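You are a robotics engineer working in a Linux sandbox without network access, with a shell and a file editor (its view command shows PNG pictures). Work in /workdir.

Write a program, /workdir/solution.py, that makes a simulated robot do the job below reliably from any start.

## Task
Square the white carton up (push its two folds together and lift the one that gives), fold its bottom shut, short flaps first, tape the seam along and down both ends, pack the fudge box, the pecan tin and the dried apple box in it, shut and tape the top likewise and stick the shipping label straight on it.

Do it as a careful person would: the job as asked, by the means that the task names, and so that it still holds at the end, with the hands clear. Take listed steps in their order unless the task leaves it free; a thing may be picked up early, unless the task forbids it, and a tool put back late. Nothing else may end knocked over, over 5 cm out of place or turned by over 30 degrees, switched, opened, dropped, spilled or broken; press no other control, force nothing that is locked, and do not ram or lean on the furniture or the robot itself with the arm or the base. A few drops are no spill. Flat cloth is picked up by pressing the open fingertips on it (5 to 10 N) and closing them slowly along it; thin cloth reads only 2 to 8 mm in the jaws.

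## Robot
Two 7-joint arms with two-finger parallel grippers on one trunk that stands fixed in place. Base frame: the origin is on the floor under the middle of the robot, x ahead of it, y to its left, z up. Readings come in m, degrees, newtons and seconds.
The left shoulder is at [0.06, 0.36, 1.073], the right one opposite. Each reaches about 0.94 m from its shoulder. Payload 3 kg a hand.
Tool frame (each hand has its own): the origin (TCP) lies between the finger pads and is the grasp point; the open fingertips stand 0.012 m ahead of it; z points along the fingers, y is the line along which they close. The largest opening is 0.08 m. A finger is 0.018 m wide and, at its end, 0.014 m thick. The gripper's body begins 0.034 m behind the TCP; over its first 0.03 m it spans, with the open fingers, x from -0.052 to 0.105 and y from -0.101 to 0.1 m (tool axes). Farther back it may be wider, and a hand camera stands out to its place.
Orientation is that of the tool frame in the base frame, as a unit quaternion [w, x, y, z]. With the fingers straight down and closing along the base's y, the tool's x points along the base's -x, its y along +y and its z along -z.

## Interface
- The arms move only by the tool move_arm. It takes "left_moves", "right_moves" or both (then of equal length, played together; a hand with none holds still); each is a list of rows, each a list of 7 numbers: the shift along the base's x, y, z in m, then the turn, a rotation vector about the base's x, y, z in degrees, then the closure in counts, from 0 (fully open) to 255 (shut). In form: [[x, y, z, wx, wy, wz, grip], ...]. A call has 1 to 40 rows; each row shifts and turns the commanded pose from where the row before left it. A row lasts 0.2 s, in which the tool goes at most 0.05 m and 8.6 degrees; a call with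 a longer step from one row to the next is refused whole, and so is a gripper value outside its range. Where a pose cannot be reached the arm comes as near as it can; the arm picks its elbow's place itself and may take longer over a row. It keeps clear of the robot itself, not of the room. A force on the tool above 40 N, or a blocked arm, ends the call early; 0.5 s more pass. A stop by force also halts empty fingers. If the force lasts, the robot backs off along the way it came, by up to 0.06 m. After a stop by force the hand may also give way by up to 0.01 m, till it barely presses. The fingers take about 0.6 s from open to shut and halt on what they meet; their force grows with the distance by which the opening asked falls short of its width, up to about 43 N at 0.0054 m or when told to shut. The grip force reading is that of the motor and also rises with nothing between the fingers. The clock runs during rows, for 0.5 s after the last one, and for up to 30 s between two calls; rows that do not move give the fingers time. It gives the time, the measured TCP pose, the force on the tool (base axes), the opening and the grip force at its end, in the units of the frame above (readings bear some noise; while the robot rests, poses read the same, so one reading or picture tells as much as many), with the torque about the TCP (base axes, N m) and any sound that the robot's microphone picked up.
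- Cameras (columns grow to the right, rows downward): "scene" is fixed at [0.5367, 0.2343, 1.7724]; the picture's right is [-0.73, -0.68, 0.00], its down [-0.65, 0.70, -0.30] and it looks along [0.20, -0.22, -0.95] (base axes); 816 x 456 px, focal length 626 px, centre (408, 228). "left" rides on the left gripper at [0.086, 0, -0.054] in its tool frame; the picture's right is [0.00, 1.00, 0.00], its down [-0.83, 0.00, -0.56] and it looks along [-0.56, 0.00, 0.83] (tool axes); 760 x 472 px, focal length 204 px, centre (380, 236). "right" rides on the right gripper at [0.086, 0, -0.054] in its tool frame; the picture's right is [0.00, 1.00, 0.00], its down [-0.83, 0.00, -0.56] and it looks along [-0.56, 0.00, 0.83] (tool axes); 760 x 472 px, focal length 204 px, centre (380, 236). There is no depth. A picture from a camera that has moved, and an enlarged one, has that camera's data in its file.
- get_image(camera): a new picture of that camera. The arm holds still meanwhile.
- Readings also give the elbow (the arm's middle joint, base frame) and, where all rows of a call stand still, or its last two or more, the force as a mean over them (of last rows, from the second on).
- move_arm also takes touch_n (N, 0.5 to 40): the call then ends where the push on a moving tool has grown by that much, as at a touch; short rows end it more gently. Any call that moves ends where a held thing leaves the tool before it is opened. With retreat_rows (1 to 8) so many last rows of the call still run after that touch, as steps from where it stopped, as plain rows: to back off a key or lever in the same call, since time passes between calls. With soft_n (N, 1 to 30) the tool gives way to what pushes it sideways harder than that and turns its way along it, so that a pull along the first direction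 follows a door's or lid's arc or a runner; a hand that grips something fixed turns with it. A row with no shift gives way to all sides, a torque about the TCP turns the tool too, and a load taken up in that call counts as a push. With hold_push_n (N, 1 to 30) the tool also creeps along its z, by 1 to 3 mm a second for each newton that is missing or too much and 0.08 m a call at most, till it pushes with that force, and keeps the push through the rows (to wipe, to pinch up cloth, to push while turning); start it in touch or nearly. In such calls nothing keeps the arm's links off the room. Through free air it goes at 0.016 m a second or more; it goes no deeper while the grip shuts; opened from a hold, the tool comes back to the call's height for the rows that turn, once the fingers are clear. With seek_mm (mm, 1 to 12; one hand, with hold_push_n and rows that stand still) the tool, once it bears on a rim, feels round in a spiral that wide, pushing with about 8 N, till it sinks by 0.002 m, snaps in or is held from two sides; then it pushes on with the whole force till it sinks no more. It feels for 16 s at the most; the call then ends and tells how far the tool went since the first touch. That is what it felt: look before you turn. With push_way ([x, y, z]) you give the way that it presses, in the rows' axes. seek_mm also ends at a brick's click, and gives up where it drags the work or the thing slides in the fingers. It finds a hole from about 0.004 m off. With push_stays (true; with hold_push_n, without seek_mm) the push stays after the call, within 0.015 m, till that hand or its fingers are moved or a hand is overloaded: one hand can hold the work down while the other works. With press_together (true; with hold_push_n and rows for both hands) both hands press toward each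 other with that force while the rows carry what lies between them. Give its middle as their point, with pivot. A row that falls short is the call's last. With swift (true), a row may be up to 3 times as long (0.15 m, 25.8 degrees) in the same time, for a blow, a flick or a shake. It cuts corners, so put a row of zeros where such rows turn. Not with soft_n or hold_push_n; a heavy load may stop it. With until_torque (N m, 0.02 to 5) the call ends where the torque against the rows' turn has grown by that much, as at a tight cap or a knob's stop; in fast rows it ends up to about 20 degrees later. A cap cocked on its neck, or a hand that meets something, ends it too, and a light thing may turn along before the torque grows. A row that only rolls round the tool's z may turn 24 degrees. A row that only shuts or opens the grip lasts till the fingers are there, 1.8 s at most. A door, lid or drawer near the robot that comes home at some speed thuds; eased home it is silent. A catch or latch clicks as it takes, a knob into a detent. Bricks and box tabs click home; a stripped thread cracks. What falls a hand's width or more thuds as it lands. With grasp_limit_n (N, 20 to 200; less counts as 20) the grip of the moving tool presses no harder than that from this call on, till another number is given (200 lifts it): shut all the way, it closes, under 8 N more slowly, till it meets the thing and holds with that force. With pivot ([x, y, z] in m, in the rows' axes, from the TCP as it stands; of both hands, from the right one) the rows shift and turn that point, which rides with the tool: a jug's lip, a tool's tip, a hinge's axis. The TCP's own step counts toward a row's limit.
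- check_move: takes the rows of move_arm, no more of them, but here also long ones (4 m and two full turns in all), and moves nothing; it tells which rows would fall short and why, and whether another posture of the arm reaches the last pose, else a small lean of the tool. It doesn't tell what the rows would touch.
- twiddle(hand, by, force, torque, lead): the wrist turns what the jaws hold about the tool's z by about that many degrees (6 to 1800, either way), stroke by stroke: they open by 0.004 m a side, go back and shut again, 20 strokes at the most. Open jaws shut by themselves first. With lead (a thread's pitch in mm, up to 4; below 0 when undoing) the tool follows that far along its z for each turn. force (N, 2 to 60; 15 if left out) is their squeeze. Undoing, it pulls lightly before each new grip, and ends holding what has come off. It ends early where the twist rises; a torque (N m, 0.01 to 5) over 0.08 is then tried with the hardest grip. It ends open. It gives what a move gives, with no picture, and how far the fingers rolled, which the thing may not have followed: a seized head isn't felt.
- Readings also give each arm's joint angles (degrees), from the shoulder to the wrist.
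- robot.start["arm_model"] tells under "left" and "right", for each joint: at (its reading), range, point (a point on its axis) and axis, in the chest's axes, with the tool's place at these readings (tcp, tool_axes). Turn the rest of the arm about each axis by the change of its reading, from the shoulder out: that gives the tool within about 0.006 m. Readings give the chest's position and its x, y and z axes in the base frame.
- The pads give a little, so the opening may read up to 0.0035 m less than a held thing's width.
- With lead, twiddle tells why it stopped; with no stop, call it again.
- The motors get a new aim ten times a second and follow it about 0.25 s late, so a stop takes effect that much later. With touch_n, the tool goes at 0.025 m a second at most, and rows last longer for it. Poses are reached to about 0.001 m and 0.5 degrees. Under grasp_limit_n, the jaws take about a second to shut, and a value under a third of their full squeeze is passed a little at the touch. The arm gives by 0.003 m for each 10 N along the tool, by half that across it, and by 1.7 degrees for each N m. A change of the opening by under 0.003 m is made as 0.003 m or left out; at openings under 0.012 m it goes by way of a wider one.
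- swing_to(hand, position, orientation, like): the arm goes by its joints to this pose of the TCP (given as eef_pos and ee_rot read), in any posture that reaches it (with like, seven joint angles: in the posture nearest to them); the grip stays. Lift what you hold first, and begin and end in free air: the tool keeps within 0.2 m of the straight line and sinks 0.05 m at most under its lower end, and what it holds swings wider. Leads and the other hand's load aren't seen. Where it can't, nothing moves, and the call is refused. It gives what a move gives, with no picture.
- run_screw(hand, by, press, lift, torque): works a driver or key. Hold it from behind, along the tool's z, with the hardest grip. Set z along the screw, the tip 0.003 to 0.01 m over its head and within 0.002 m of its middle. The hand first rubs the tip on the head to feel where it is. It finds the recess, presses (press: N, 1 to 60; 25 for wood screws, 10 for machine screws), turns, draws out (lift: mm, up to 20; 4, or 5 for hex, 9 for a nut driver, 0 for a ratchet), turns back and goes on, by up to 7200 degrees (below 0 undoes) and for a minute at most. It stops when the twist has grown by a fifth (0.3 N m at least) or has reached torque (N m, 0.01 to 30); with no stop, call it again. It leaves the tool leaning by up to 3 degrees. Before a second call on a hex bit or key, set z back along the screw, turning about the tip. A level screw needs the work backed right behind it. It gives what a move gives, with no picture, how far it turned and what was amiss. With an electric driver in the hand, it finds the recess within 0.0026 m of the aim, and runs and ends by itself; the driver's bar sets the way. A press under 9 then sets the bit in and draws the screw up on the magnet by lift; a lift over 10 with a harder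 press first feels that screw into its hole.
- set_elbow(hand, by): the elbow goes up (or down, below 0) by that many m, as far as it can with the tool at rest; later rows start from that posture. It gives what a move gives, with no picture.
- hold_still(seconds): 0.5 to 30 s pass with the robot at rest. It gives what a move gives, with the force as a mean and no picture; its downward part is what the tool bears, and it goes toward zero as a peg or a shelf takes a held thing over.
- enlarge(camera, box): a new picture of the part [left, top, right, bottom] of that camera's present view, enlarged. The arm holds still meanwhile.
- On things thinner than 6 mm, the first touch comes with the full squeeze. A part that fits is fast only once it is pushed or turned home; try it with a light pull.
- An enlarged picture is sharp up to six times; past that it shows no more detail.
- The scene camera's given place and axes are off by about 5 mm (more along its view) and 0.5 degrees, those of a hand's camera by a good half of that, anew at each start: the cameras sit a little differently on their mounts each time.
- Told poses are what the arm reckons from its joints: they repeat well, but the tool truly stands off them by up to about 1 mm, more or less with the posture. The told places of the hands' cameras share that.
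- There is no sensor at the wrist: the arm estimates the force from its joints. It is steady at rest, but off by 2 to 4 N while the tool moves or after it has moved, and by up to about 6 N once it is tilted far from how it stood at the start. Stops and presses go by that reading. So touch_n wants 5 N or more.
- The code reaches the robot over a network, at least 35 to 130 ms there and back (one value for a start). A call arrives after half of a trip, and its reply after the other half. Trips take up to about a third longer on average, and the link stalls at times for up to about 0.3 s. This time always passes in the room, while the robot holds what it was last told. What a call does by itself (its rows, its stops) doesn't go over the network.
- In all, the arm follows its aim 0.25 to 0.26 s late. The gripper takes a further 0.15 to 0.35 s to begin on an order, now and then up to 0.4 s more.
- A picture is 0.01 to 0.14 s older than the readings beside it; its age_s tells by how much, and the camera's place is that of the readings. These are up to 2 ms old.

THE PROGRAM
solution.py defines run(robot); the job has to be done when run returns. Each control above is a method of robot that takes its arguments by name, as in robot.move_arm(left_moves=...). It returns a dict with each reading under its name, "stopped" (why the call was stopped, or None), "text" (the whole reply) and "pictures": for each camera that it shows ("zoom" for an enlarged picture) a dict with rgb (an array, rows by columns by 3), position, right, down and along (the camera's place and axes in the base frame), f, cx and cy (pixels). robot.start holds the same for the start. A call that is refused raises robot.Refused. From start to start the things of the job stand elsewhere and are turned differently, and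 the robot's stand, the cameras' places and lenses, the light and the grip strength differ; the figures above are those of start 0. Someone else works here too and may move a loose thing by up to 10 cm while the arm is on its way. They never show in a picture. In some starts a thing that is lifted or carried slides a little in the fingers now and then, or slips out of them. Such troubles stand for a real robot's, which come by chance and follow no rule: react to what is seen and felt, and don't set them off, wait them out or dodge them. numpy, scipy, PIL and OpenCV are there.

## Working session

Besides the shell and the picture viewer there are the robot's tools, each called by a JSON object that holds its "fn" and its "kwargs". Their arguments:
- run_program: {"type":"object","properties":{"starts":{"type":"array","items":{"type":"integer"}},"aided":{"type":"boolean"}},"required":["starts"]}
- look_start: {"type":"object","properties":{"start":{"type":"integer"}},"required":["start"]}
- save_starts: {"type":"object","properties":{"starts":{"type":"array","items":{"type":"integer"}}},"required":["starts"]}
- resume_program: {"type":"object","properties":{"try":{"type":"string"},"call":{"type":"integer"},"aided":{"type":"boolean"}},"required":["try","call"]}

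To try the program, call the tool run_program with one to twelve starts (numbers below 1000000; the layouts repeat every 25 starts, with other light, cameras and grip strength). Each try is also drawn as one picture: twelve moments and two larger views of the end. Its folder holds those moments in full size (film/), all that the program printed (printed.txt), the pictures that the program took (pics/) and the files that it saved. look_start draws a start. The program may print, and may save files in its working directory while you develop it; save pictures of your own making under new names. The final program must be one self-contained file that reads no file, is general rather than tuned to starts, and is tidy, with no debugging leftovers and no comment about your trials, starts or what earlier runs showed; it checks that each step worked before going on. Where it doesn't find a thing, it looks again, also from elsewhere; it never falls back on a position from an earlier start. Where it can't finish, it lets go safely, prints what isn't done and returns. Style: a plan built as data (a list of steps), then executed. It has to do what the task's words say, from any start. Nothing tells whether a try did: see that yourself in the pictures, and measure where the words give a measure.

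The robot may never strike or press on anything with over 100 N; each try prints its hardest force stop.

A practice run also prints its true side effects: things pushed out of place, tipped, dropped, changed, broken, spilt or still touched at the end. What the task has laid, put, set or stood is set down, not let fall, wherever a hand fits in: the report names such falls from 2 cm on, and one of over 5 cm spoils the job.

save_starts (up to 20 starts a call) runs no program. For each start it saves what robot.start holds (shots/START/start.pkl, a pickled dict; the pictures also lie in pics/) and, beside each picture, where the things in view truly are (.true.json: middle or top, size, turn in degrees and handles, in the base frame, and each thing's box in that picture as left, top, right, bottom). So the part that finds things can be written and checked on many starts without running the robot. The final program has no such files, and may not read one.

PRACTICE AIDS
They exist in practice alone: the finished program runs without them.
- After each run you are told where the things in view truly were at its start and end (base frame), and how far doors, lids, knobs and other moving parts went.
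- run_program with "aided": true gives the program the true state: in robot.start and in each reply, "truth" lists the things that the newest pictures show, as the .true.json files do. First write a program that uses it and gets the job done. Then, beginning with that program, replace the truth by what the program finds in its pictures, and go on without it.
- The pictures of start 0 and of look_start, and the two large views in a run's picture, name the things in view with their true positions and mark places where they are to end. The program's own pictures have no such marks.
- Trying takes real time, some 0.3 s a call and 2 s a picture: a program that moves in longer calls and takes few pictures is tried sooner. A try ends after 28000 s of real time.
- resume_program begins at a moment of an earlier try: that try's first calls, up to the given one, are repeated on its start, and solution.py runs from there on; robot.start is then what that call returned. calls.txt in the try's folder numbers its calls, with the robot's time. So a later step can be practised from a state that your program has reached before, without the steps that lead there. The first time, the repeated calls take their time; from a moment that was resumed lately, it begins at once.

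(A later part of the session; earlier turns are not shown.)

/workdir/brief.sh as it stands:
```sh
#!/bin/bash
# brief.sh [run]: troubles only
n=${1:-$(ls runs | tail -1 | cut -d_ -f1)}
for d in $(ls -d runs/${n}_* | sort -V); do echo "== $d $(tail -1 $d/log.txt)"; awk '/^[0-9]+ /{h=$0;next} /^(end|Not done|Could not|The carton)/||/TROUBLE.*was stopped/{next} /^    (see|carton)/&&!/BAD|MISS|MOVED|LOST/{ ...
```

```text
truly, at the start (base frame, m): fudge box middle [0.588, -0.221, 0.758], turned -84.0 degrees; white carton inside top [0.715, 0.224, 0.818], turned -105.0 degrees; pecan tin middle [0.805, -0.27, 0.771], turned 52.0 degrees; dried apple box middle [0.698, -0.265, 0.76], turned -170.0 degrees; shipping label middle [0.834, -0.15, 0.815], turned -89.0 degrees; white carton back bottom flap middle [0.634, 0.09, 0.751], turned to 0.0 degrees (shut 90.0, open 0.0); white carton front bottom flap middle [0.672, 0.235, 0.742], turned to 0.0 degrees (shut 90.0, open 0.0); white carton left bottom flap middle [0.685, 0.268, 0.748], turned to 0.0 degrees (shut 90.0, open 0.0); white carton right bottom flap middle [0.629, 0.055, 0.744], turned to -0.0 degrees (shut 90.0, open 0.0); label feeder middle [0.86, -0.15, 0.777], turned -89.0 degrees; white carton back wall middle [0.72, 0.068, 0.751], turned to 178.0 degrees (shut 90.0, open 0.0); white carton left wall middle [0.767, 0.247, 0.748], turned to 2.0 degrees (shut 90.0, open 0.0); white carton right wall middle [0.711, 0.033, 0.744], turned to 2.0 degrees (shut 90.0, open 0.0); white carton right top flap middle [0.794, 0.012, 0.744], turned to -0.0 degrees (shut 90.0, open 0.0); white carton back top flap middle [0.806, 0.045, 0.751], turned to 0.0 degrees (shut 90.0, open 0.0); white carton left top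 flap middle [0.849, 0.225, 0.748], turned to 0.0 degrees (shut 90.0, open 0.0)
truly, at the end (base frame, m): white carton middle [0.765, 0.117, 0.792], turned -94.0 degrees; shipping label middle [0.661, 0.105, 0.845], turned -3.0 degrees; white carton right top flap middle [0.682, 0.045, 0.839], turned to 90.0 degrees (shut 90.0, open 0.0); white carton right wall middle [0.681, 0.007, 0.792], turned to 87.4 degrees (shut 90.0, open 0.0); blue tape gun middle [0.753, 0.545, 0.769], turned -21.0 degrees; white carton back top flap middle [0.649, 0.118, 0.843], turned to 90.3 degrees (shut 90.0, open 0.0); white carton front top flap middle [0.727, 0.12, 0.843], turned to 90.3 degrees (shut 90.0, open 0.0); white carton back wall middle [0.611, 0.12, 0.792], turned to 92.6 degrees (shut 90.0, open 0.0); label feeder middle [0.859, -0.15, 0.777], turned -89.0 degrees; white carton left top flap middle [0.694, 0.192, 0.839], turned to 90.0 degrees (shut 90.0, open 0.0); white carton back bottom flap middle [0.649, 0.118, 0.742], turned to 90.0 degrees (shut 90.0, open 0.0); white carton front bottom flap middle [0.727, 0.12, 0.742], turned to 90.0 degrees (shut 90.0, open 0.0); white carton left wall middle [0.695, 0.23, 0.792], turned to 87.4 degrees (shut 90.0, open 0.0)
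truly, parts that move: white carton back bottom flap turns from 90 (shut) to 0 (open) degrees: 0 at the start, -2.2 to 90.3 on the way, 90 at the end; white carton front bottom flap turns from 90 (shut) to 0 (open) degrees: 0 at the start, -3.2 to 90.3 on the way, 90 at the end; white carton left bottom flap turns from 90 (shut) to 0 (open) degrees: 0 at the start, 0 to 109.8 on the way, 89.7 at the end; white carton right bottom flap turns from 90 (shut) to 0 (open) degrees: -0 at the start, -0 to 107.1 on the way, 89.7 at the end; white carton back wall turns from 90 (shut) to 0 (open) degrees: 178 at the start, 85.4 to 178 on the way, 92.6 at the end; white carton left wall turns from 90 (shut) to 0 (open) degrees: 2 at the start, 2 to 94.6 on the way, 87.4 at the end; white carton right wall turns from 90 (shut) to 0 (open) degrees: 2 at the start, 2 to 87.5 on the way, 87.4 at the end; white carton right top flap turns from 90 (shut) to 0 (open) degrees: -0 at the start, -127.8 to 106.9 on the way, 90 at the end

start 12: the program ran to its end; ended at 910 s after 489 calls; force stops 0; side effects: none; picture: runs/064_start12/film.png
truly, at the start (base frame, m): fudge box middle [0.677, -0.237, 0.758], turned 3.0 degrees; white carton inside top [0.643, 0.178, 0.818], turned -89.0 degrees; pecan tin middle [0.507, -0.434, 0.771], turned -43.0 degrees; dried apple box middle [0.642, -0.367, 0.76], turned -29.0 degrees; shipping label middle [0.803, -0.216, 0.815], turned -115.0 degrees; white carton left bottom flap middle [0.602, 0.213, 0.748], turned to 0.0 degrees (shut 90.0, open 0.0); white carton front bottom flap middle [0.599, 0.177, 0.742], turned to 0.0 degrees (shut 90.0, open 0.0); white carton left wall middle [0.687, 0.214, 0.748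], turned to 2.0 degrees (shut 90.0, open 0.0); white carton back bottom flap middle [0.601, 0.027, 0.751], turned to 0.0 degrees (shut 90.0, open 0.0); white carton back wall middle [0.69, 0.029, 0.751], turned to 178.0 degrees (shut 90.0, open 0.0); white carton left top flap middle [0.772, 0.216, 0.748], turned to 0.0 degrees (shut 90.0, open 0.0); white carton front top flap middle [0.776, 0.18, 0.742], turned to 0.0 degrees (shut 90.0, open 0.0); white carton right bottom flap middle [0.606, -0.008, 0.744], turned to -0.0 degrees (shut 90.0, open 0.0); white carton right wall middle [0.691, -0.006, 0.744], turned to 2.0 degrees (shut 90.0, open 0.0); white carton back top flap middle [0.779, 0.031, 0.751], turned to 0.0 degrees (shut 90.0, open 0.0); label feeder middle [0.826, -0.227, 0.777], turned -115.0 degrees
truly, at the end (base frame, m): white carton middle [0.759, 0.116, 0.792], turned -89.0 degrees; shipping label middle [0.657, 0.093, 0.845], turned 1.0 degrees; white carton right top flap middle [0.682, 0.038, 0.839], turned to 90.0 degrees (shut 90.0, open 0.0); white carton left top flap middle [0.682, 0.186, 0.839], turned to 90.0 degrees (shut 90.0, open 0.0); white carton right wall middle [0.684, 0.0, 0.792], turned to 87.4 degrees (shut 90.0, open 0.0); white carton left wall middle [0.68, 0.224, 0.792], turned to 87.4 degrees (shut 90.0, open 0.0); white carton back top flap middle [0.643, 0.108, 0.843], turned to 90.3 degrees (shut 90.0, open 0.0); white carton front top flap middle [0.721, 0.116, 0.843], turned to 90.3 degrees (shut 90.0, open 0.0); blue tape gun middle [0.919, 0.404, 0.769], turned -44.0 degrees; white carton back wall middle [0.605, 0.107, 0.792], turned to 92.6 degrees (shut 90.0, open 0.0); label feeder middle [0.826, -0.227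, 0.777], turned -115.0 degrees
truly, parts that move: white carton left bottom flap turns from 90 (shut) to 0 (open) degrees: 0 at the start, 0 to 108.7 on the way, 89.7 at the end; white carton front bottom flap turns from 90 (shut) to 0 (open) degrees: 0 at the start, -3 to 90.3 on the way, 90 at the end; white carton left wall turns from 90 (shut) to 0 (open) degrees: 2 at the start, 2 to 94.2 on the way, 87.4 at the end; white carton back bottom flap turns from 90 (shut) to 0 (open) degrees: 0 at the start, -1.9 to 90.3 on the way, 90 at the end; white carton back wall turns from 90 (shut) to 0 (open) degrees: 178 at the start, 85.8 to 178 on the way, 92.6 at the end; white carton left top flap turns from 90 (shut) to 0 (open) degrees: 0 at the start, -126 to 101.1 on the way, 90 at the end; white carton front top flap turns from 90 (shut) to 0 (open) degrees: 0 at the start, -36.5 to 90.3 on the way, 90.3 at the end; white carton right bottom flap turns from 90 (shut) to 0 (open) degrees: -0 at the start, -0 to 106.7 on the way, 89.7 at the end

start 13: the program ran to its end; ended at 993 s after 508 calls; force stops 0; side effects: none; picture: runs/064_start13/film.png
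truly, at the start (base frame, m): fudge box middle [0.65, -0.035, 0.758], turned -164.0 degrees; white carton inside top [0.701, 0.348, 0.818], turned -80.0 degrees; pecan tin middle [0.764, -0.037, 0.771], turned -52.0 degrees; dried apple box middle [0.653, -0.144, 0.76], turned -82.0 degrees; shipping label middle [0.873, -0.027, 0.815], turned -100.0 degrees; white carton left bottom flap middle [0.655, 0.376, 0.748], turned to 0.0 degrees (shut 90.0, open 0.0); white carton front bottom flap middle [0.657, 0.341, 0.742], turned to 0.0 degrees (shut 90.0, open 0.0); white carton back bottom flap middle [0.684, 0.193, 0.751], turned to 0.0 degrees (shut 90.0, open 0.0); white carton left wall middle [0.738, 0.391, 0.748], turned to 2.0 degrees (shut 90.0, open 0.0); white carton right bottom flap middle [0.694, 0.159, 0.744], turned to -0.0 degrees (shut 90.0, open 0.0); white carton back wall middle [0.771, 0.209, 0.751], turned to 178.0 degrees (shut 90.0, open 0.0)
truly, at the end (base frame, m): white carton middle [0.754, 0.174, 0.792], turned -84.0 degrees; shipping label middle [0.658, 0.146, 0.845], turned 5.0 degrees; white carton right top flap middle [0.684, 0.089, 0.839], turned to 90.0 degrees (shut 90.0, open 0.0); white carton left top flap middle [0.672, 0.236, 0.839], turned to 90.0 degrees (shut 90.0, open 0.0); white carton right wall middle [0.69, 0.052, 0.792], turned to 87.4 degrees (shut 90.0, open 0.0); white carton left wall middle [0.666, 0.274, 0.792], turned to 87.4 degrees (shut 90.0, open 0.0); white carton back top flap middle [0.64, 0.156, 0.843], turned to 90.3 degrees (shut 90.0, open 0.0); white carton front top flap middle [0.716, 0.17, 0.843], turned to 90.3 degrees (shut 90.0, open 0.0); white carton back wall middle [0.602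, 0.151, 0.792], turned to 92.6 degrees (shut 90.0, open 0.0); blue tape gun middle [0.83, 0.618, 0.769], turned -24.0 degrees; label feeder middle [0.899, -0.031, 0.777], turned -100.0 degrees
truly, parts that move: white carton left bottom flap turns from 90 (shut) to 0 (open) degrees: 0 at the start, 0 to 108.9 on the way, 89.7 at the end; white carton front bottom flap turns from 90 (shut) to 0 (open) degrees: 0 at the start, -4.2 to 90.3 on the way, 90 at the end; white carton back bottom flap turns from 90 (shut) to 0 (open) degrees: 0 at the start, -2.4 to 90.3 on the way, 90 at the end; white carton left wall turns from 90 (shut) to 0 (open) degrees: 2 at the start, 2 to 92.4 on the way, 87.4 at the end; white carton right bottom flap turns from 90 (shut) to 0 (open) degrees: -0 at the start, -0 to 107.8 on the way, 89.7 at the end; white carton back wall turns from 90 (shut) to 0 (open) degrees: 178 at the start, 87.6 to 178 on the way, 92.6 at the end; white carton left top flap turns from 90 (shut) to 0 (open) degrees: 0 at the start, -124.6 to 100.9 on the way, 90 at the end; white carton front top flap turns from 90 (shut) to 0 (open) degrees: 0 at the start, -36.1 to 90.3 on the way, 90.3 at the end

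start 14: the program ran to its end; ended at 977 s after 515 calls; force stops 0; side effects: none; picture: runs/064_start14/film.png
truly, at the start (base frame, m): fudge box middle [0.709, -0.354, 0.758], turned 6.0 degrees; white carton inside top [0.696, 0.142, 0.818], turned -90.0 degrees; pecan tin middle [0.604, -0.224, 0.771], turned 53.0 degrees; dried apple box middle [0.556, -0.345, 0.76], turned 163.0 degrees; shipping label middle [0.769, -0.222, 0.815], turned -77.0 degrees; white carton left bottom flap middle [0.655, 0.177, 0.748], turned to 0.0 degrees (shut 90.0, open 0.0); white carton front bottom flap middle [0.652, 0.142, 0.742], turned to 0.0 degrees (shut 90.0, open 0.0); white carton left wall middle [0.74, 0.178, 0.748], turned to 2.0 degrees (shut 90.0, open 0.0); blue tape gun middle [0.738, 0.376, 0.769], turned 3.0 degrees; white carton left top flap middle [0.825, 0.178, 0.748], turned to 0.0 degrees (shut 90.0, open 0.0); white carton back bottom flap middle [0.653, -0.008, 0.751], turned to 0.0 degrees (shut 90.0, open 0.0); white carton front top flap middle [0.829, 0.143, 0.742], turned to 0.0 degrees (shut 90.0, open 0.0); white carton back wall middle [0.742, -0.007, 0.751], turned to 178.0 degrees (shut 90.0, open 0.0); white carton right bottom flap middle [0.657, -0.043, 0.744], turned to -0.0 degrees (shut 90.0, open 0.0); label feeder middle [0.794, -0.216, 0.777], turned -77.0 degrees; white carton back top flap middle [0.83, -0.007, 0.751], turned to 0.0 degrees (shut 90.0, open 0.0)
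truly, at the end (base frame, m): white carton middle [0.717, 0.085, 0.792], turned -92.0 degrees; shipping label middle [0.61, 0.065, 0.845], turned -1.0 degrees; white carton right top flap middle [0.636, 0.01, 0.839], turned to 90.0 degrees (shut 90.0, open 0.0); white carton left top flap middle [0.644, 0.158, 0.839], turned to 90.0 degrees (shut 90.0, open 0.0); blue tape gun middle [0.738, 0.375, 0.769], turned 3.0 degrees; white carton right wall middle [0.637, -0.028, 0.792], turned to 87.4 degrees (shut 90.0, open 0.0); white carton left wall middle [0.643, 0.196, 0.792], turned to 87.4 degrees (shut 90.0, open 0.0); white carton back top flap middle [0.602, 0.082, 0.843], turned to 90.3 degrees (shut 90.0, open 0.0); white carton front top flap middle [0.679, 0.086, 0.843], turned to 90.3 degrees (shut 90.0, open 0.0); white carton back wall middle [0.563, 0.083, 0.792], turned to 92.6 degrees (shut 90.0, open 0.0); label feeder middle [0.794, -0.217, 0.777], turned -77.0 degrees; white carton back bottom flap middle [0.602, 0.082, 0.742], turned to 90.0 degrees (shut 90.0, open 0.0); white carton front bottom flap middle [0.679, 0.086, 0.742], turned to 90.0 degrees (shut 90.0, open 0.0)
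truly, parts that move: white carton left bottom flap turns from 90 (shut) to 0 (open) degrees: 0 at the start, 0 to 108.7 on the way, 89.7 at the end; white carton front bottom flap turns from 90 (shut) to 0 (open) degrees: 0 at the start, -3.9 to 90.3 on the way, 90 at the end; white carton left wall turns from 90 (shut) to 0 (open) degrees: 2 at the start, 2 to 92.4 on the way, 87.4 at the end; white carton left top flap turns from 90 (shut) to 0 (open) degrees: 0 at the start, -128 to 101.4 on the way, 90 at the end; white carton back bottom flap turns from 90 (shut) to 0 (open) degrees: 0 at the start, -1.5 to 90.3 on the way, 90 at the end; white carton front top flap turns from 90 (shut) to 0 (open) degrees: 0 at the start, -36.3 to 90.3 on the way, 90.3 at the end; white carton back wall turns from 90 (shut) to 0 (open) degrees: 178 at the start, 87.6 to 178 on the way, 92.6 at the end; white carton right bottom flap turns from 90 (shut) to 0 (open) degrees: -0 at the start, -0 to 109.1 on the way, 89.7 at the end

start 16: the program ran to its end; ended at 1096 s after 563 calls; force stops 0; side effects: none; picture: runs/064_start16/film.png
truly, at the start (base frame, m): fudge box middle [0.646, -0.033, 0.758], turned 176.0 degrees; white carton inside top [0.654, 0.344, 0.818], turned -75.0 degrees; pecan tin middle [0.815, 0.08, 0.771], turned -21.0 degrees; dried apple box middle [0.734, -0.157, 0.76], turned 37.0 degrees; shipping label middle [0.867, -0.047, 0.815], turned -106.0 degrees; white carton left bottom flap middle [0.606, 0.367, 0.748], turned to 0.0 degrees (shut 90.0, open 0.0); white carton front bottom flap middle [0.612, 0.332, 0.742], turned to 0.0 degrees (shut 90.0, open 0.0); white carton back bottom flap middle [0.651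, 0.187, 0.751], turned to 0.0 degrees (shut 90.0, open 0.0); white carton left wall middle [0.688, 0.389, 0.748], turned to 2.0 degrees (shut 90.0, open 0.0); white carton right bottom flap middle [0.664, 0.154, 0.744], turned to -0.0 degrees (shut 90.0, open 0.0); white carton back wall middle [0.737, 0.211, 0.751], turned to 178.0 degrees (shut 90.0, open 0.0); white carton left top flap middle [0.77, 0.412, 0.748], turned to 0.0 degrees (shut 90.0, open 0.0); white carton right wall middle [0.746, 0.177, 0.744], turned to 2.0 degrees (shut 90.0, open 0.0); white carton front top flap middle [0.783, 0.379, 0.742], turned to 0.0 degrees (shut 90.0, open 0.0)
truly, at the end (base frame, m): white carton middle [0.729, 0.151, 0.792], turned -93.0 degrees; shipping label middle [0.625, 0.142, 0.845], turned -4.0 degrees; white carton right top flap middle [0.646, 0.079, 0.839], turned to 90.0 degrees (shut 90.0, open 0.0); white carton left top flap middle [0.658, 0.226, 0.839], turned to 90.0 degrees (shut 90.0, open 0.0); white carton right wall middle [0.645, 0.04, 0.792], turned to 87.4 degrees (shut 90.0, open 0.0); white carton left wall middle [0.658, 0.264, 0.792], turned to 87.4 degrees (shut 90.0, open 0.0); white carton back top flap middle [0.613, 0.151, 0.843], turned to 90.3 degrees (shut 90.0, open 0.0); white carton front top flap middle [0.691, 0.153, 0.843], turned to 90.3 degrees (shut 90.0, open 0.0); white carton back wall middle [0.575, 0.153, 0.792], turned to 92.6 degrees (shut 90.0, open 0.0); blue tape gun middle [0.804, 0.615, 0.769], turned -37.0 degrees; label feeder middle [0.892, -0.053, 0.777], turned -106.0 degrees; leaflet middle [1.053, 0.289, 0.873], turned -71.0 degrees
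truly, parts that move: white carton left bottom flap turns from 90 (shut) to 0 (open) degrees: 0 at the start, 0 to 108.2 on the way, 89.7 at the end; white carton front bottom flap turns from 90 (shut) to 0 (open) degrees: 0 at the start, -3.3 to 90.3 on the way, 90 at the end; white carton back bottom flap turns from 90 (shut) to 0 (open) degrees: 0 at the start, -3.9 to 90.3 on the way, 90 at the end; white carton left wall turns from 90 (shut) to 0 (open) degrees: 2 at the start, 2 to 93.9 on the way, 87.4 at the end; white carton right bottom flap turns from 90 (shut) to 0 (open) degrees: -0 at the start, -0 to 107.2 on the way, 89.7 at the end; white carton back wall turns from 90 (shut) to 0 (open) degrees: 178 at the start, 86.1 to 178 on the way, 92.6 at the end; white carton left top flap turns from 90 (shut) to 0 (open) degrees: 0 at the start, -126.1 to 101 on the way, 90 at the end; white carton right wall turns from 90 (shut) to 0 (open) degrees: 2 at the start, 2 to 93.9 on the way, 87.4 at the end

start 17: the program ran to its end; ended at 949 s after 493 calls; force stops 0; side effects: none; picture: runs/064_start17/film.png
truly, at the start (base frame, m): fudge box middle [0.6, -0.06, 0.758], turned -78.0 degrees; white carton inside top [0.632, 0.312, 0.818], turned -88.0 degrees; pecan tin middle [0.698, -0.054, 0.771], turned 31.0 degrees; dried apple box middle [0.642, -0.169, 0.76], turned -85.0 degrees; shipping label middle [0.861, -0.013, 0.815], turned -98.0 degrees; white carton left bottom flap middle [0.59, 0.346, 0.748], turned to 0.0 degrees (shut 90.0, open 0.0); white carton front bottom flap middle [0.588, 0.31, 0.742], turned to 0.0 degrees (shut 90.0, open 0.0); white carton left wall middle [0.675, 0.349, 0.748], turned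 to 2.0 degrees (shut 90.0, open 0.0); white carton left top flap middle [0.76, 0.352, 0.748], turned to 0.0 degrees (shut 90.0, open 0.0); white carton back bottom flap middle [0.593, 0.161, 0.751], turned to 0.0 degrees (shut 90.0, open 0.0); white carton front top flap middle [0.765, 0.317, 0.742], turned to 0.0 degrees (shut 90.0, open 0.0); blue tape gun middle [0.642, 0.657, 0.769], turned -19.0 degrees; white carton back wall middle [0.682, 0.164, 0.751], turned to 178.0 degrees (shut 90.0, open 0.0); white carton right bottom flap middle [0.598, 0.126, 0.744], turned to -0.0 degrees (shut 90.0, open 0.0); white carton right wall middle [0.683, 0.128, 0.744], turned to 2.0 degrees (shut 90.0, open 0.0); white carton back top flap middle [0.771, 0.167, 0.751], turned to 0.0 degrees (shut 90.0, open 0.0)
truly, at the end (base frame, m): white carton middle [0.676, 0.207, 0.792], turned -91.0 degrees; shipping label middle [0.573, 0.198, 0.845], turned -1.0 degrees; white carton right top flap middle [0.597, 0.131, 0.839], turned to 90.0 degrees (shut 90.0, open 0.0); white carton left top flap middle [0.602, 0.278, 0.839], turned to 90.0 degrees (shut 90.0, open 0.0); white carton right wall middle [0.598, 0.093, 0.792], turned to 87.4 degrees (shut 90.0, open 0.0); white carton left wall middle [0.601, 0.317, 0.792], turned to 87.4 degrees (shut 90.0, open 0.0); white carton back top flap middle [0.561, 0.202, 0.843], turned to 90.3 degrees (shut 90.0, open 0.0); white carton front top flap middle [0.638, 0.207, 0.843], turned to 90.3 degrees (shut 90.0, open 0.0); blue tape gun middle [0.638, 0.648, 0.769], turned -20.0 degrees; white carton back wall middle [0.523, 0.203, 0.792], turned to 92.6 degrees (shut 90.0, open 0.0); leaflet middle [0.951, 0.339, 0.873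], turned -72.0 degrees; label feeder middle [0.886, -0.017, 0.777], turned -98.0 degrees
truly, parts that move: white carton left bottom flap turns from 90 (shut) to 0 (open) degrees: 0 at the start, 0 to 108.9 on the way, 89.7 at the end; white carton front bottom flap turns from 90 (shut) to 0 (open) degrees: 0 at the start, -3.8 to 90.3 on the way, 90 at the end; white carton left wall turns from 90 (shut) to 0 (open) degrees: 2 at the start, 2 to 93.9 on the way, 87.4 at the end; white carton left top flap turns from 90 (shut) to 0 (open) degrees: 0 at the start, -126.3 to 101 on the way, 90 at the end; white carton back bottom flap turns from 90 (shut) to 0 (open) degrees: 0 at the start, -1.1 to 90.3 on the way, 90 at the end; white carton front top flap turns from 90 (shut) to 0 (open) degrees: 0 at the start, -36.2 to 90.3 on the way, 90.3 at the end; white carton back wall turns from 90 (shut) to 0 (open) degrees: 178 at the start, 86.1 to 178 on the way, 92.6 at the end; white carton right bottom flap turns from 90 (shut) to 0 (open) degrees: -0 at the start, -0 to 108.2 on the way, 89.7 at the end
```

```bash
cd /workdir && cp -r src dev/src_064 && wc -l src/*.py && W=170 ./brief.sh 064 | head -250
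```

```text
   424 src/a_base.py
   521 src/b_see.py
   209 src/c_poses.py
   373 src/d_hand.py
   448 src/e_job.py
    49 src/f_run.py
  2024 total
== runs/064_start3 end @317 555s
2 square the carton up @45 102s
   ! 48 108s mo square_up:1639 |l p[631 455 14] w30.0 F[-2 -2 1] q[-19 38 8 117 22 28 66] |r p[698 37 20] w29.4 F[0 1 0] q[14 61 21 78 2 38 102] stopped in row 4 (left ha
6 tape one half of the bottom @120 238s
   TROUBLE 168 Trouble('the tape has not stuck')
6 tape one half of the bottom @175 333s
   TROUBLE 219 Trouble('the tape has not stuck')
6 tape one half of the bottom @226 417s
   ! 259 474s mo roll_tape:1857<tape_half:1874 |l p[648 415 320] w0.0 F[-1 -3 -4] q[-84 -3 72 136 121 46 -77] stopped in row 17 (left hand): the held thing left the tool;
6 tape one half of the bottom @278 497s
   TROUBLE 283 Trouble('there is no room for the tape gun')
6 tape one half of the bottom @292 518s
   TROUBLE 297 Trouble('there is no room for the tape gun')
6 tape one half of the bottom @306 538s
   TROUBLE 311 Trouble('there is no room for the tape gun')
== runs/064_start5 end @578 1033s
1 make room @5 3s
    see 23 tape gun [-26 -8 -4] BAD  LOST? c[0.805 0.41  0.769] size[0.307 0.125 0.058]
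    see 25 tape gun [2 0 0]   MOVED [27 3] 4
    see 29 tape gun [-30 -7 -3] BAD  LOST? c[0.805 0.41  0.769] size[0.307 0.125 0.058]
    see 31 tape gun [3 -3 -1]   MOVED [30 1] 3
   TROUBLE 31 Trouble('the tape gun does not stay in its place')
1 make room @40 76s
    see 44 tape gun [-42 1 0] BAD  LOST? c[0.805 0.41  0.769] size[0.307 0.125 0.058]
    see 46 tape gun [-3 -1 -1]   MOVED [41 -9] -0
    see 50 tape gun [-36 -1 -1] BAD  LOST? c[0.805 0.41  0.769] size[0.307 0.125 0.058]
    see 52 tape gun [3 -2 -1]   MOVED [35 -6] 1
   TROUBLE 52 Trouble('the tape gun does not stay in its place')
8 tape the other half of the bottom @206 386s
   ! 219 408s mo travel:1175<carry:1382 |l p[730 524 139] w0.0 F[3 1 0] q[-31 34 17 107 46 25 70] stopped in row 5 (left hand): the held thing left the tool; the commande
    see 236 tape gun [2 -0 -1]  [0. 0. 0. 0.] MOVED [-8 14] -1 LOST? c[0.787 0.535 0.769] size[0.307 0.125 0.058]
19 turn the carton round again @475 866s
   TROUBLE 504 Trouble('the left hand fell short of its aim')
19 turn the carton round again @516 938s
   TROUBLE 518 Trouble('the left hand fell short of its aim')
19 turn the carton round again @529 958s
   TROUBLE 531 Trouble('the left hand fell short of its aim')
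19 turn the carton round again @542 978s
   TROUBLE 544 Trouble('the left hand fell short of its aim')
19 turn the carton round again @556 998s
   TROUBLE 558 Trouble('the left hand fell short of its aim')
19 turn the carton round again @569 1020s
   TROUBLE 571 Trouble('the left hand fell short of its aim')
== runs/064_start6 end @698 1364s
1 make room @5 4s
    see 23 dried apple box [-2 -1 -0]   MOVED [56 -16] -2
    see 64 tape gun [-16 -14 -6] BAD  LOST? c[0.709 0.618 0.769] size[0.307 0.125 0.058]
   TROUBLE 64 Trouble('the tape gun does not stay in its place')
1 make room @73 172s
    see 75 tape gun [2 -1 -1]   MOVED [13 16] 6
    see 85 tape gun [-17 -16 -7] BAD  LOST? c[0.709 0.618 0.769] size[0.307 0.125 0.058]
   TROUBLE 85 Trouble('the tape gun does not stay in its place')
1 make room @94 209s
    see 96 tape gun [2 2 0]   MOVED [15 18] 7
    see 106 tape gun [-15 -14 -6] BAD  LOST? c[0.709 0.618 0.769] size[0.307 0.125 0.058]
   TROUBLE 106 Trouble('the tape gun does not stay in its place')
1 make room @115 246s
    see 117 tape gun [3 -2 -1]   MOVED [13 16] 6
   TROUBLE 127 Trouble('the tape gun does not stay in its place')
1 make room @136 282s
    see 138 tape gun [2 0 -0]   MOVED [13 16] 6
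   TROUBLE 148 Trouble('the tape gun does not stay in its place')
1 make room @157 319s
    see 163 tape gun [-3 0 -0]   MOVED [13 16] 6
15 pack the dried apple box @477 957s
   ! 485 978s mo travel:1175<carry:1382 |r p[696 28 242] w0.9 F[-2 -2 0] q[4 40 37 84 -34 55 -137] stopped in row 13 (right hand): the held thing left the tool; the comma
    see 501 dried apple box [2 -0 2]  [0.001 0.    6.125 0.   ] MOVED [-125 221] -10 LOST? c[ 0.713 -0.004  0.76 ] size[0.05  0.085 0.04 ]
18 tape one half of the top @592 1176s
   TROUBLE 640 Trouble('the tape has not stuck')
18 tape one half of the top @647 1272s
   TROUBLE 691 Trouble('the tape has not stuck')
Traceback (most recent call last):
  File "solution.py", line 2171, in run
    try: _run(spy)
         ~~~~^^^^^
  File "solution.py", line 2014, in run
    step.action(job, *step.arguments)
    ~~~~~~~~~~~^^^^^^^^^^^^^^^^^^^^^^
  File "solution.py", line 2158, in action
    if spy.clock>CFG.get('cap',1350): raise SystemError('cap')
                                      ^^^^^^^^^^^^^^^^^^^^^^^^
SystemError: cap

== runs/064_start7 end @566 1130s
1 make room @5 3s
   ! 16 34s mo travel:1175<carry:1382 |l p[875 286 141] w31.3 F[-1 -0 -2] q[-28 66 49 72 -57 39 -166] stopped in row 5 (left hand): the held thing left the tool; the comm
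    see 32 pecan tin [1 1 0]  [0. 0. 0. 0.] LOST? c[0.904 0.188 0.771] size[0.056 0.056 0.062]
4 fold the bottom's short flaps @96 197s
    carton 103 [0.646 0.213 3.08 ] [87 -1 -1 89 104]  err [-2 -2 -2 -4 -1 -0 -31 1] [0.47 0.01 0.02] BAD
15 pack the dried apple box @334 680s
    see 338 dried apple box [-0 0 -1]   MOVED [41 33] 5
   TROUBLE 338 Trouble("the dried apple box can't be reached")
== runs/064_start8 end @582 1080s
6 tape one half of the bottom @105 209s
   ! 120 234s mo travel:1175<carry:1382 |l p[739 534 179] w0.0 F[2 0 -3] q[-52 37 38 106 31 28 50] stopped in row 6 (left hand): the held thing left the tool; the command
    see 137 tape gun [-2 -1 -1]  [0. 0. 0. 0.] MOVED [-36 -43] -1 LOST? c[0.776 0.5   0.769] size[0.307 0.125 0.058]
6 tape one half of the bottom @141 266s
    see 145 tape gun [8 19 6] BAD  LOST? c[0.776 0.5   0.769] size[0.307 0.125 0.058]
    see 147 tape gun [-1 -2 -1]   MOVED [-19 -9] -6
    see 151 tape gun [15 -6 -3] BAD  LOST? c[0.776 0.5   0.769] size[0.307 0.125 0.058]
    see 153 tape gun [-2 -0 -0]   MOVED [-7 15] 3
   TROUBLE 153 Trouble('the tape gun does not stay in its place')
6 tape one half of the bottom @162 302s
    see 166 tape gun [16 -8 -3] BAD  LOST? c[0.776 0.5   0.769] size[0.307 0.125 0.058]
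    see 168 tape gun [9 -2 -1]   MOVED [-6 16] 3
14 pack the pecan tin @344 640s
    see 348 pecan tin [-0 0 0]   MOVED [54 -20] 0
18 tape one half of the top @418 782s
   ! 459 860s mo travel:1175<carry:1382 |l p[695 528 118] w0.0 F[1 0 -1] q[-17 31 -0 112 71 32 29] stopped in row 13 (left hand): the held thing left the tool; the comman
    see 477 tape gun [-1 -1 0]  [0. 0. 0. 0.] MOVED [-4 -71] -53 LOST? c[0.782 0.472 0.769] size[0.307 0.125 0.058]
18 tape one half of the top @480 894s
    see 484 tape gun [-19 -11 -4] BAD  LOST? c[0.782 0.472 0.769] size[0.307 0.125 0.058]
    see 486 tape gun [-1 2 1]   MOVED [8 -20] 4
    see 490 tape gun [-17 -12 -4] BAD  LOST? c[0.782 0.472 0.769] size[0.307 0.125 0.058]
    see 492 tape gun [-1 1 1]   MOVED [10 -18] 4
   TROUBLE 492 Trouble('the tape gun does not stay in its place')
18 tape one half of the top @501 932s
    see 505 tape gun [-19 -11 -4] BAD  LOST? c[0.782 0.472 0.769] size[0.307 0.125 0.058]
    see 507 tape gun [-0 2 1]   MOVED [8 -20] 4
    see 511 tape gun [-16 -9 -4] BAD  LOST? c[0.782 0.472 0.769] size[0.307 0.125 0.058]
    see 513 tape gun [-1 2 1]   MOVED [7 -17] 4
   TROUBLE 513 Trouble('the tape gun does not stay in its place')
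18 tape one half of the top @522 970s
    see 526 tape gun [-17 -10 -4] BAD  LOST? c[0.782 0.472 0.769] size[0.307 0.125 0.058]
    see 528 tape gun [-1 2 1]   MOVED [8 -18] 4
    see 532 tape gun [-16 -10 -4] BAD  LOST? c[0.782 0.472 0.769] size[0.307 0.125 0.058]
    see 534 tape gun [-1 2 1]   MOVED [8 -18] 4
   TROUBLE 534 Trouble('the tape gun does not stay in its place')
18 tape one half of the top @543 1008s
    see 549 tape gun [-3 0 1]   MOVED [-15 -6] -6
    see 553 tape gun [-24 2 1] BAD  LOST? c[0.782 0.472 0.769] size[0.307 0.125 0.058]
    see 555 tape gun [0 -1 -0]   MOVED [-4 -23] -1
   TROUBLE 555 Trouble('the tape gun does not stay in its place')
18 tape one half of the top @564 1047s
    see 568 tape gun [-18 -10 -4] BAD  LOST? c[0.782 0.472 0.769] size[0.307 0.125 0.058]
    see 570 tape gun [-1 2 1]   MOVED [8 -19] 4
    see 576 tape gun [-2 1 1]   MOVED [-15 -8] -6
   TROUBLE 576 Trouble('the tape gun does not stay in its place')
== runs/064_start9 end @603 1126s
14 pack the pecan tin @256 488s
   ! 261 501s mo take:1365<pack:1915 |r p[804 -269 66] w79.9 F[1 -3 0] q[-15 56 28 83 -42 40 -134] stopped in row 5 (right hand): the force on the tool passed its limit a
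23 put the tape gun back @480 920s
    see 484 tape gun [10 18 6] BAD  LOST? c[0.753 0.545 0.769] size[0.307 0.125 0.058]
    see 486 tape gun [-7 1 0]   MOVED [-16 -13] -6
    see 490 tape gun [12 20 7] BAD  LOST? c[0.753 0.545 0.769] size[0.307 0.125 0.058]
    see 492 tape gun [-10 1 0]   MOVED [-19 -14] -7
   TROUBLE 492 Trouble('the tape gun does not stay in its place')
23 put the tape gun back @501 954s
    see 505 tape gun [12 20 7] BAD  LOST? c[0.753 0.545 0.769] size[0.307 0.125 0.058]
    see 507 tape gun [-9 2 1]   MOVED [-18 -15] -7
    see 511 tape gun [11 18 6] BAD  LOST? c[0.753 0.545 0.769] size[0.307 0.125 0.058]
    see 513 tape gun [-6 1 0]   MOVED [-17 -13] -6
   TROUBLE 513 Trouble('the tape gun does not stay in its place')
23 put the tape gun back @522 990s
    see 526 tape gun [11 17 6] BAD  LOST? c[0.753 0.545 0.769] size[0.307 0.125 0.058]
    see 528 tape gun [-9 1 0]   MOVED [-16 -12] -6
    see 532 tape gun [15 20 7] BAD  LOST? c[0.753 0.545 0.769] size[0.307 0.125 0.058]
    see 534 tape gun [-11 2 1]   MOVED [-22 -13] -7
   TROUBLE 534 Trouble('the tape gun does not stay in its place')
23 put the tape gun back @543 1024s
    see 547 tape gun [12 18 6] BAD  LOST? c[0.753 0.545 0.769] size[0.307 0.125 0.058]
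    see 549 tape gun [-9 2 1]   MOVED [-18 -13] -6
    see 555 tape gun [-7 2 1]   MOVED [-12 -11] -5
   TROUBLE 555 Trouble('the tape gun does not stay in its place')
23 put the tape gun back @564 1059s
    see 568 tape gun [12 20 7] BAD  LOST? c[0.753 0.545 0.769] size[0.307 0.125 0.058]
    see 570 tape gun [-13 2 1]   MOVED [-18 -15] -7
    see 574 tape gun [13 19 7] BAD  LOST? c[0.753 0.545 0.769] size[0.307 0.125 0.058]
    see 576 tape gun [-13 1 1]   MOVED [-19 -13] -7
   TROUBLE 576 Trouble('the tape gun does not stay in its place')
23 put the tape gun back @585 1094s
    see 589 tape gun [14 20 7] BAD  LOST? c[0.753 0.545 0.769] size[0.307 0.125 0.058]
    see 591 tape gun [-9 1 0]   MOVED [-20 -13] -7
    see 595 tape gun [-51 -4 -2] BAD  LOST? c[0.753 0.545 0.769] size[0.307 0.125 0.058]
    see 597 tape gun [1 4 1]   MOVED [49 -15] 2
   TROUBLE 597 Trouble('the tape gun does not stay in its place')
== runs/064_start12 end @489 909s
== runs/064_start13 end @508 992s
== runs/064_start14 end @515 977s
2 square the carton up @42 86s
    carton 56 [ 0.738  0.094 -7.949] [84 -2 2 42 -0] lying err [-1 0 0 -0 4 -5 -30 6] [0.89 0.01 0.02] BAD
23 put the tape gun back @481 915s
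    see 487 tape gun [0 0 0]   MOVED [-4 -15] -6
   TROUBLE 493 Trouble('the tape gun does not stay in its place')
== runs/064_start16 end @563 1095s
23 put the tape gun back @528 1037s
    see 532 tape gun [17 -15 -5] BAD  LOST? c[0.804 0.615 0.769] size[0.307 0.125 0.058]
    see 534 tape gun [0 -1 -0]   MOVED [-5 22] 5
    see 540 tape gun [10 -3 -1]   MOVED [-20 -1] -5
   TROUBLE 540 Trouble('the tape gun does not stay in its place')
23 put the tape gun back @549 1073s
    see 553 tape gun [-0 1 -141] BAD  LOST? c[0.804 0.615 0.769] size[0.307 0.125 0.058]
   TROUBLE 553 Trouble("the tape gun can't be reached")
== runs/064_start17 end @493 948s
13 pack the fudge box @242 475s
   ! 249 491s mo take:1369<pack:1915 |r p[798 -210 55] w46.1 F[-0 1 0] q[-4 58 24 76 -41 49 -96] stopped in row 2 (right hand): the held thing left the tool; the commande
    see 265 fudge box [4 1 -1]  [0. 0. 0. 0.] LOST? c[ 0.798 -0.211  0.758] size[0.1   0.052 0.036]
== runs/064_start20 end @506 1051s
05:40:57
```

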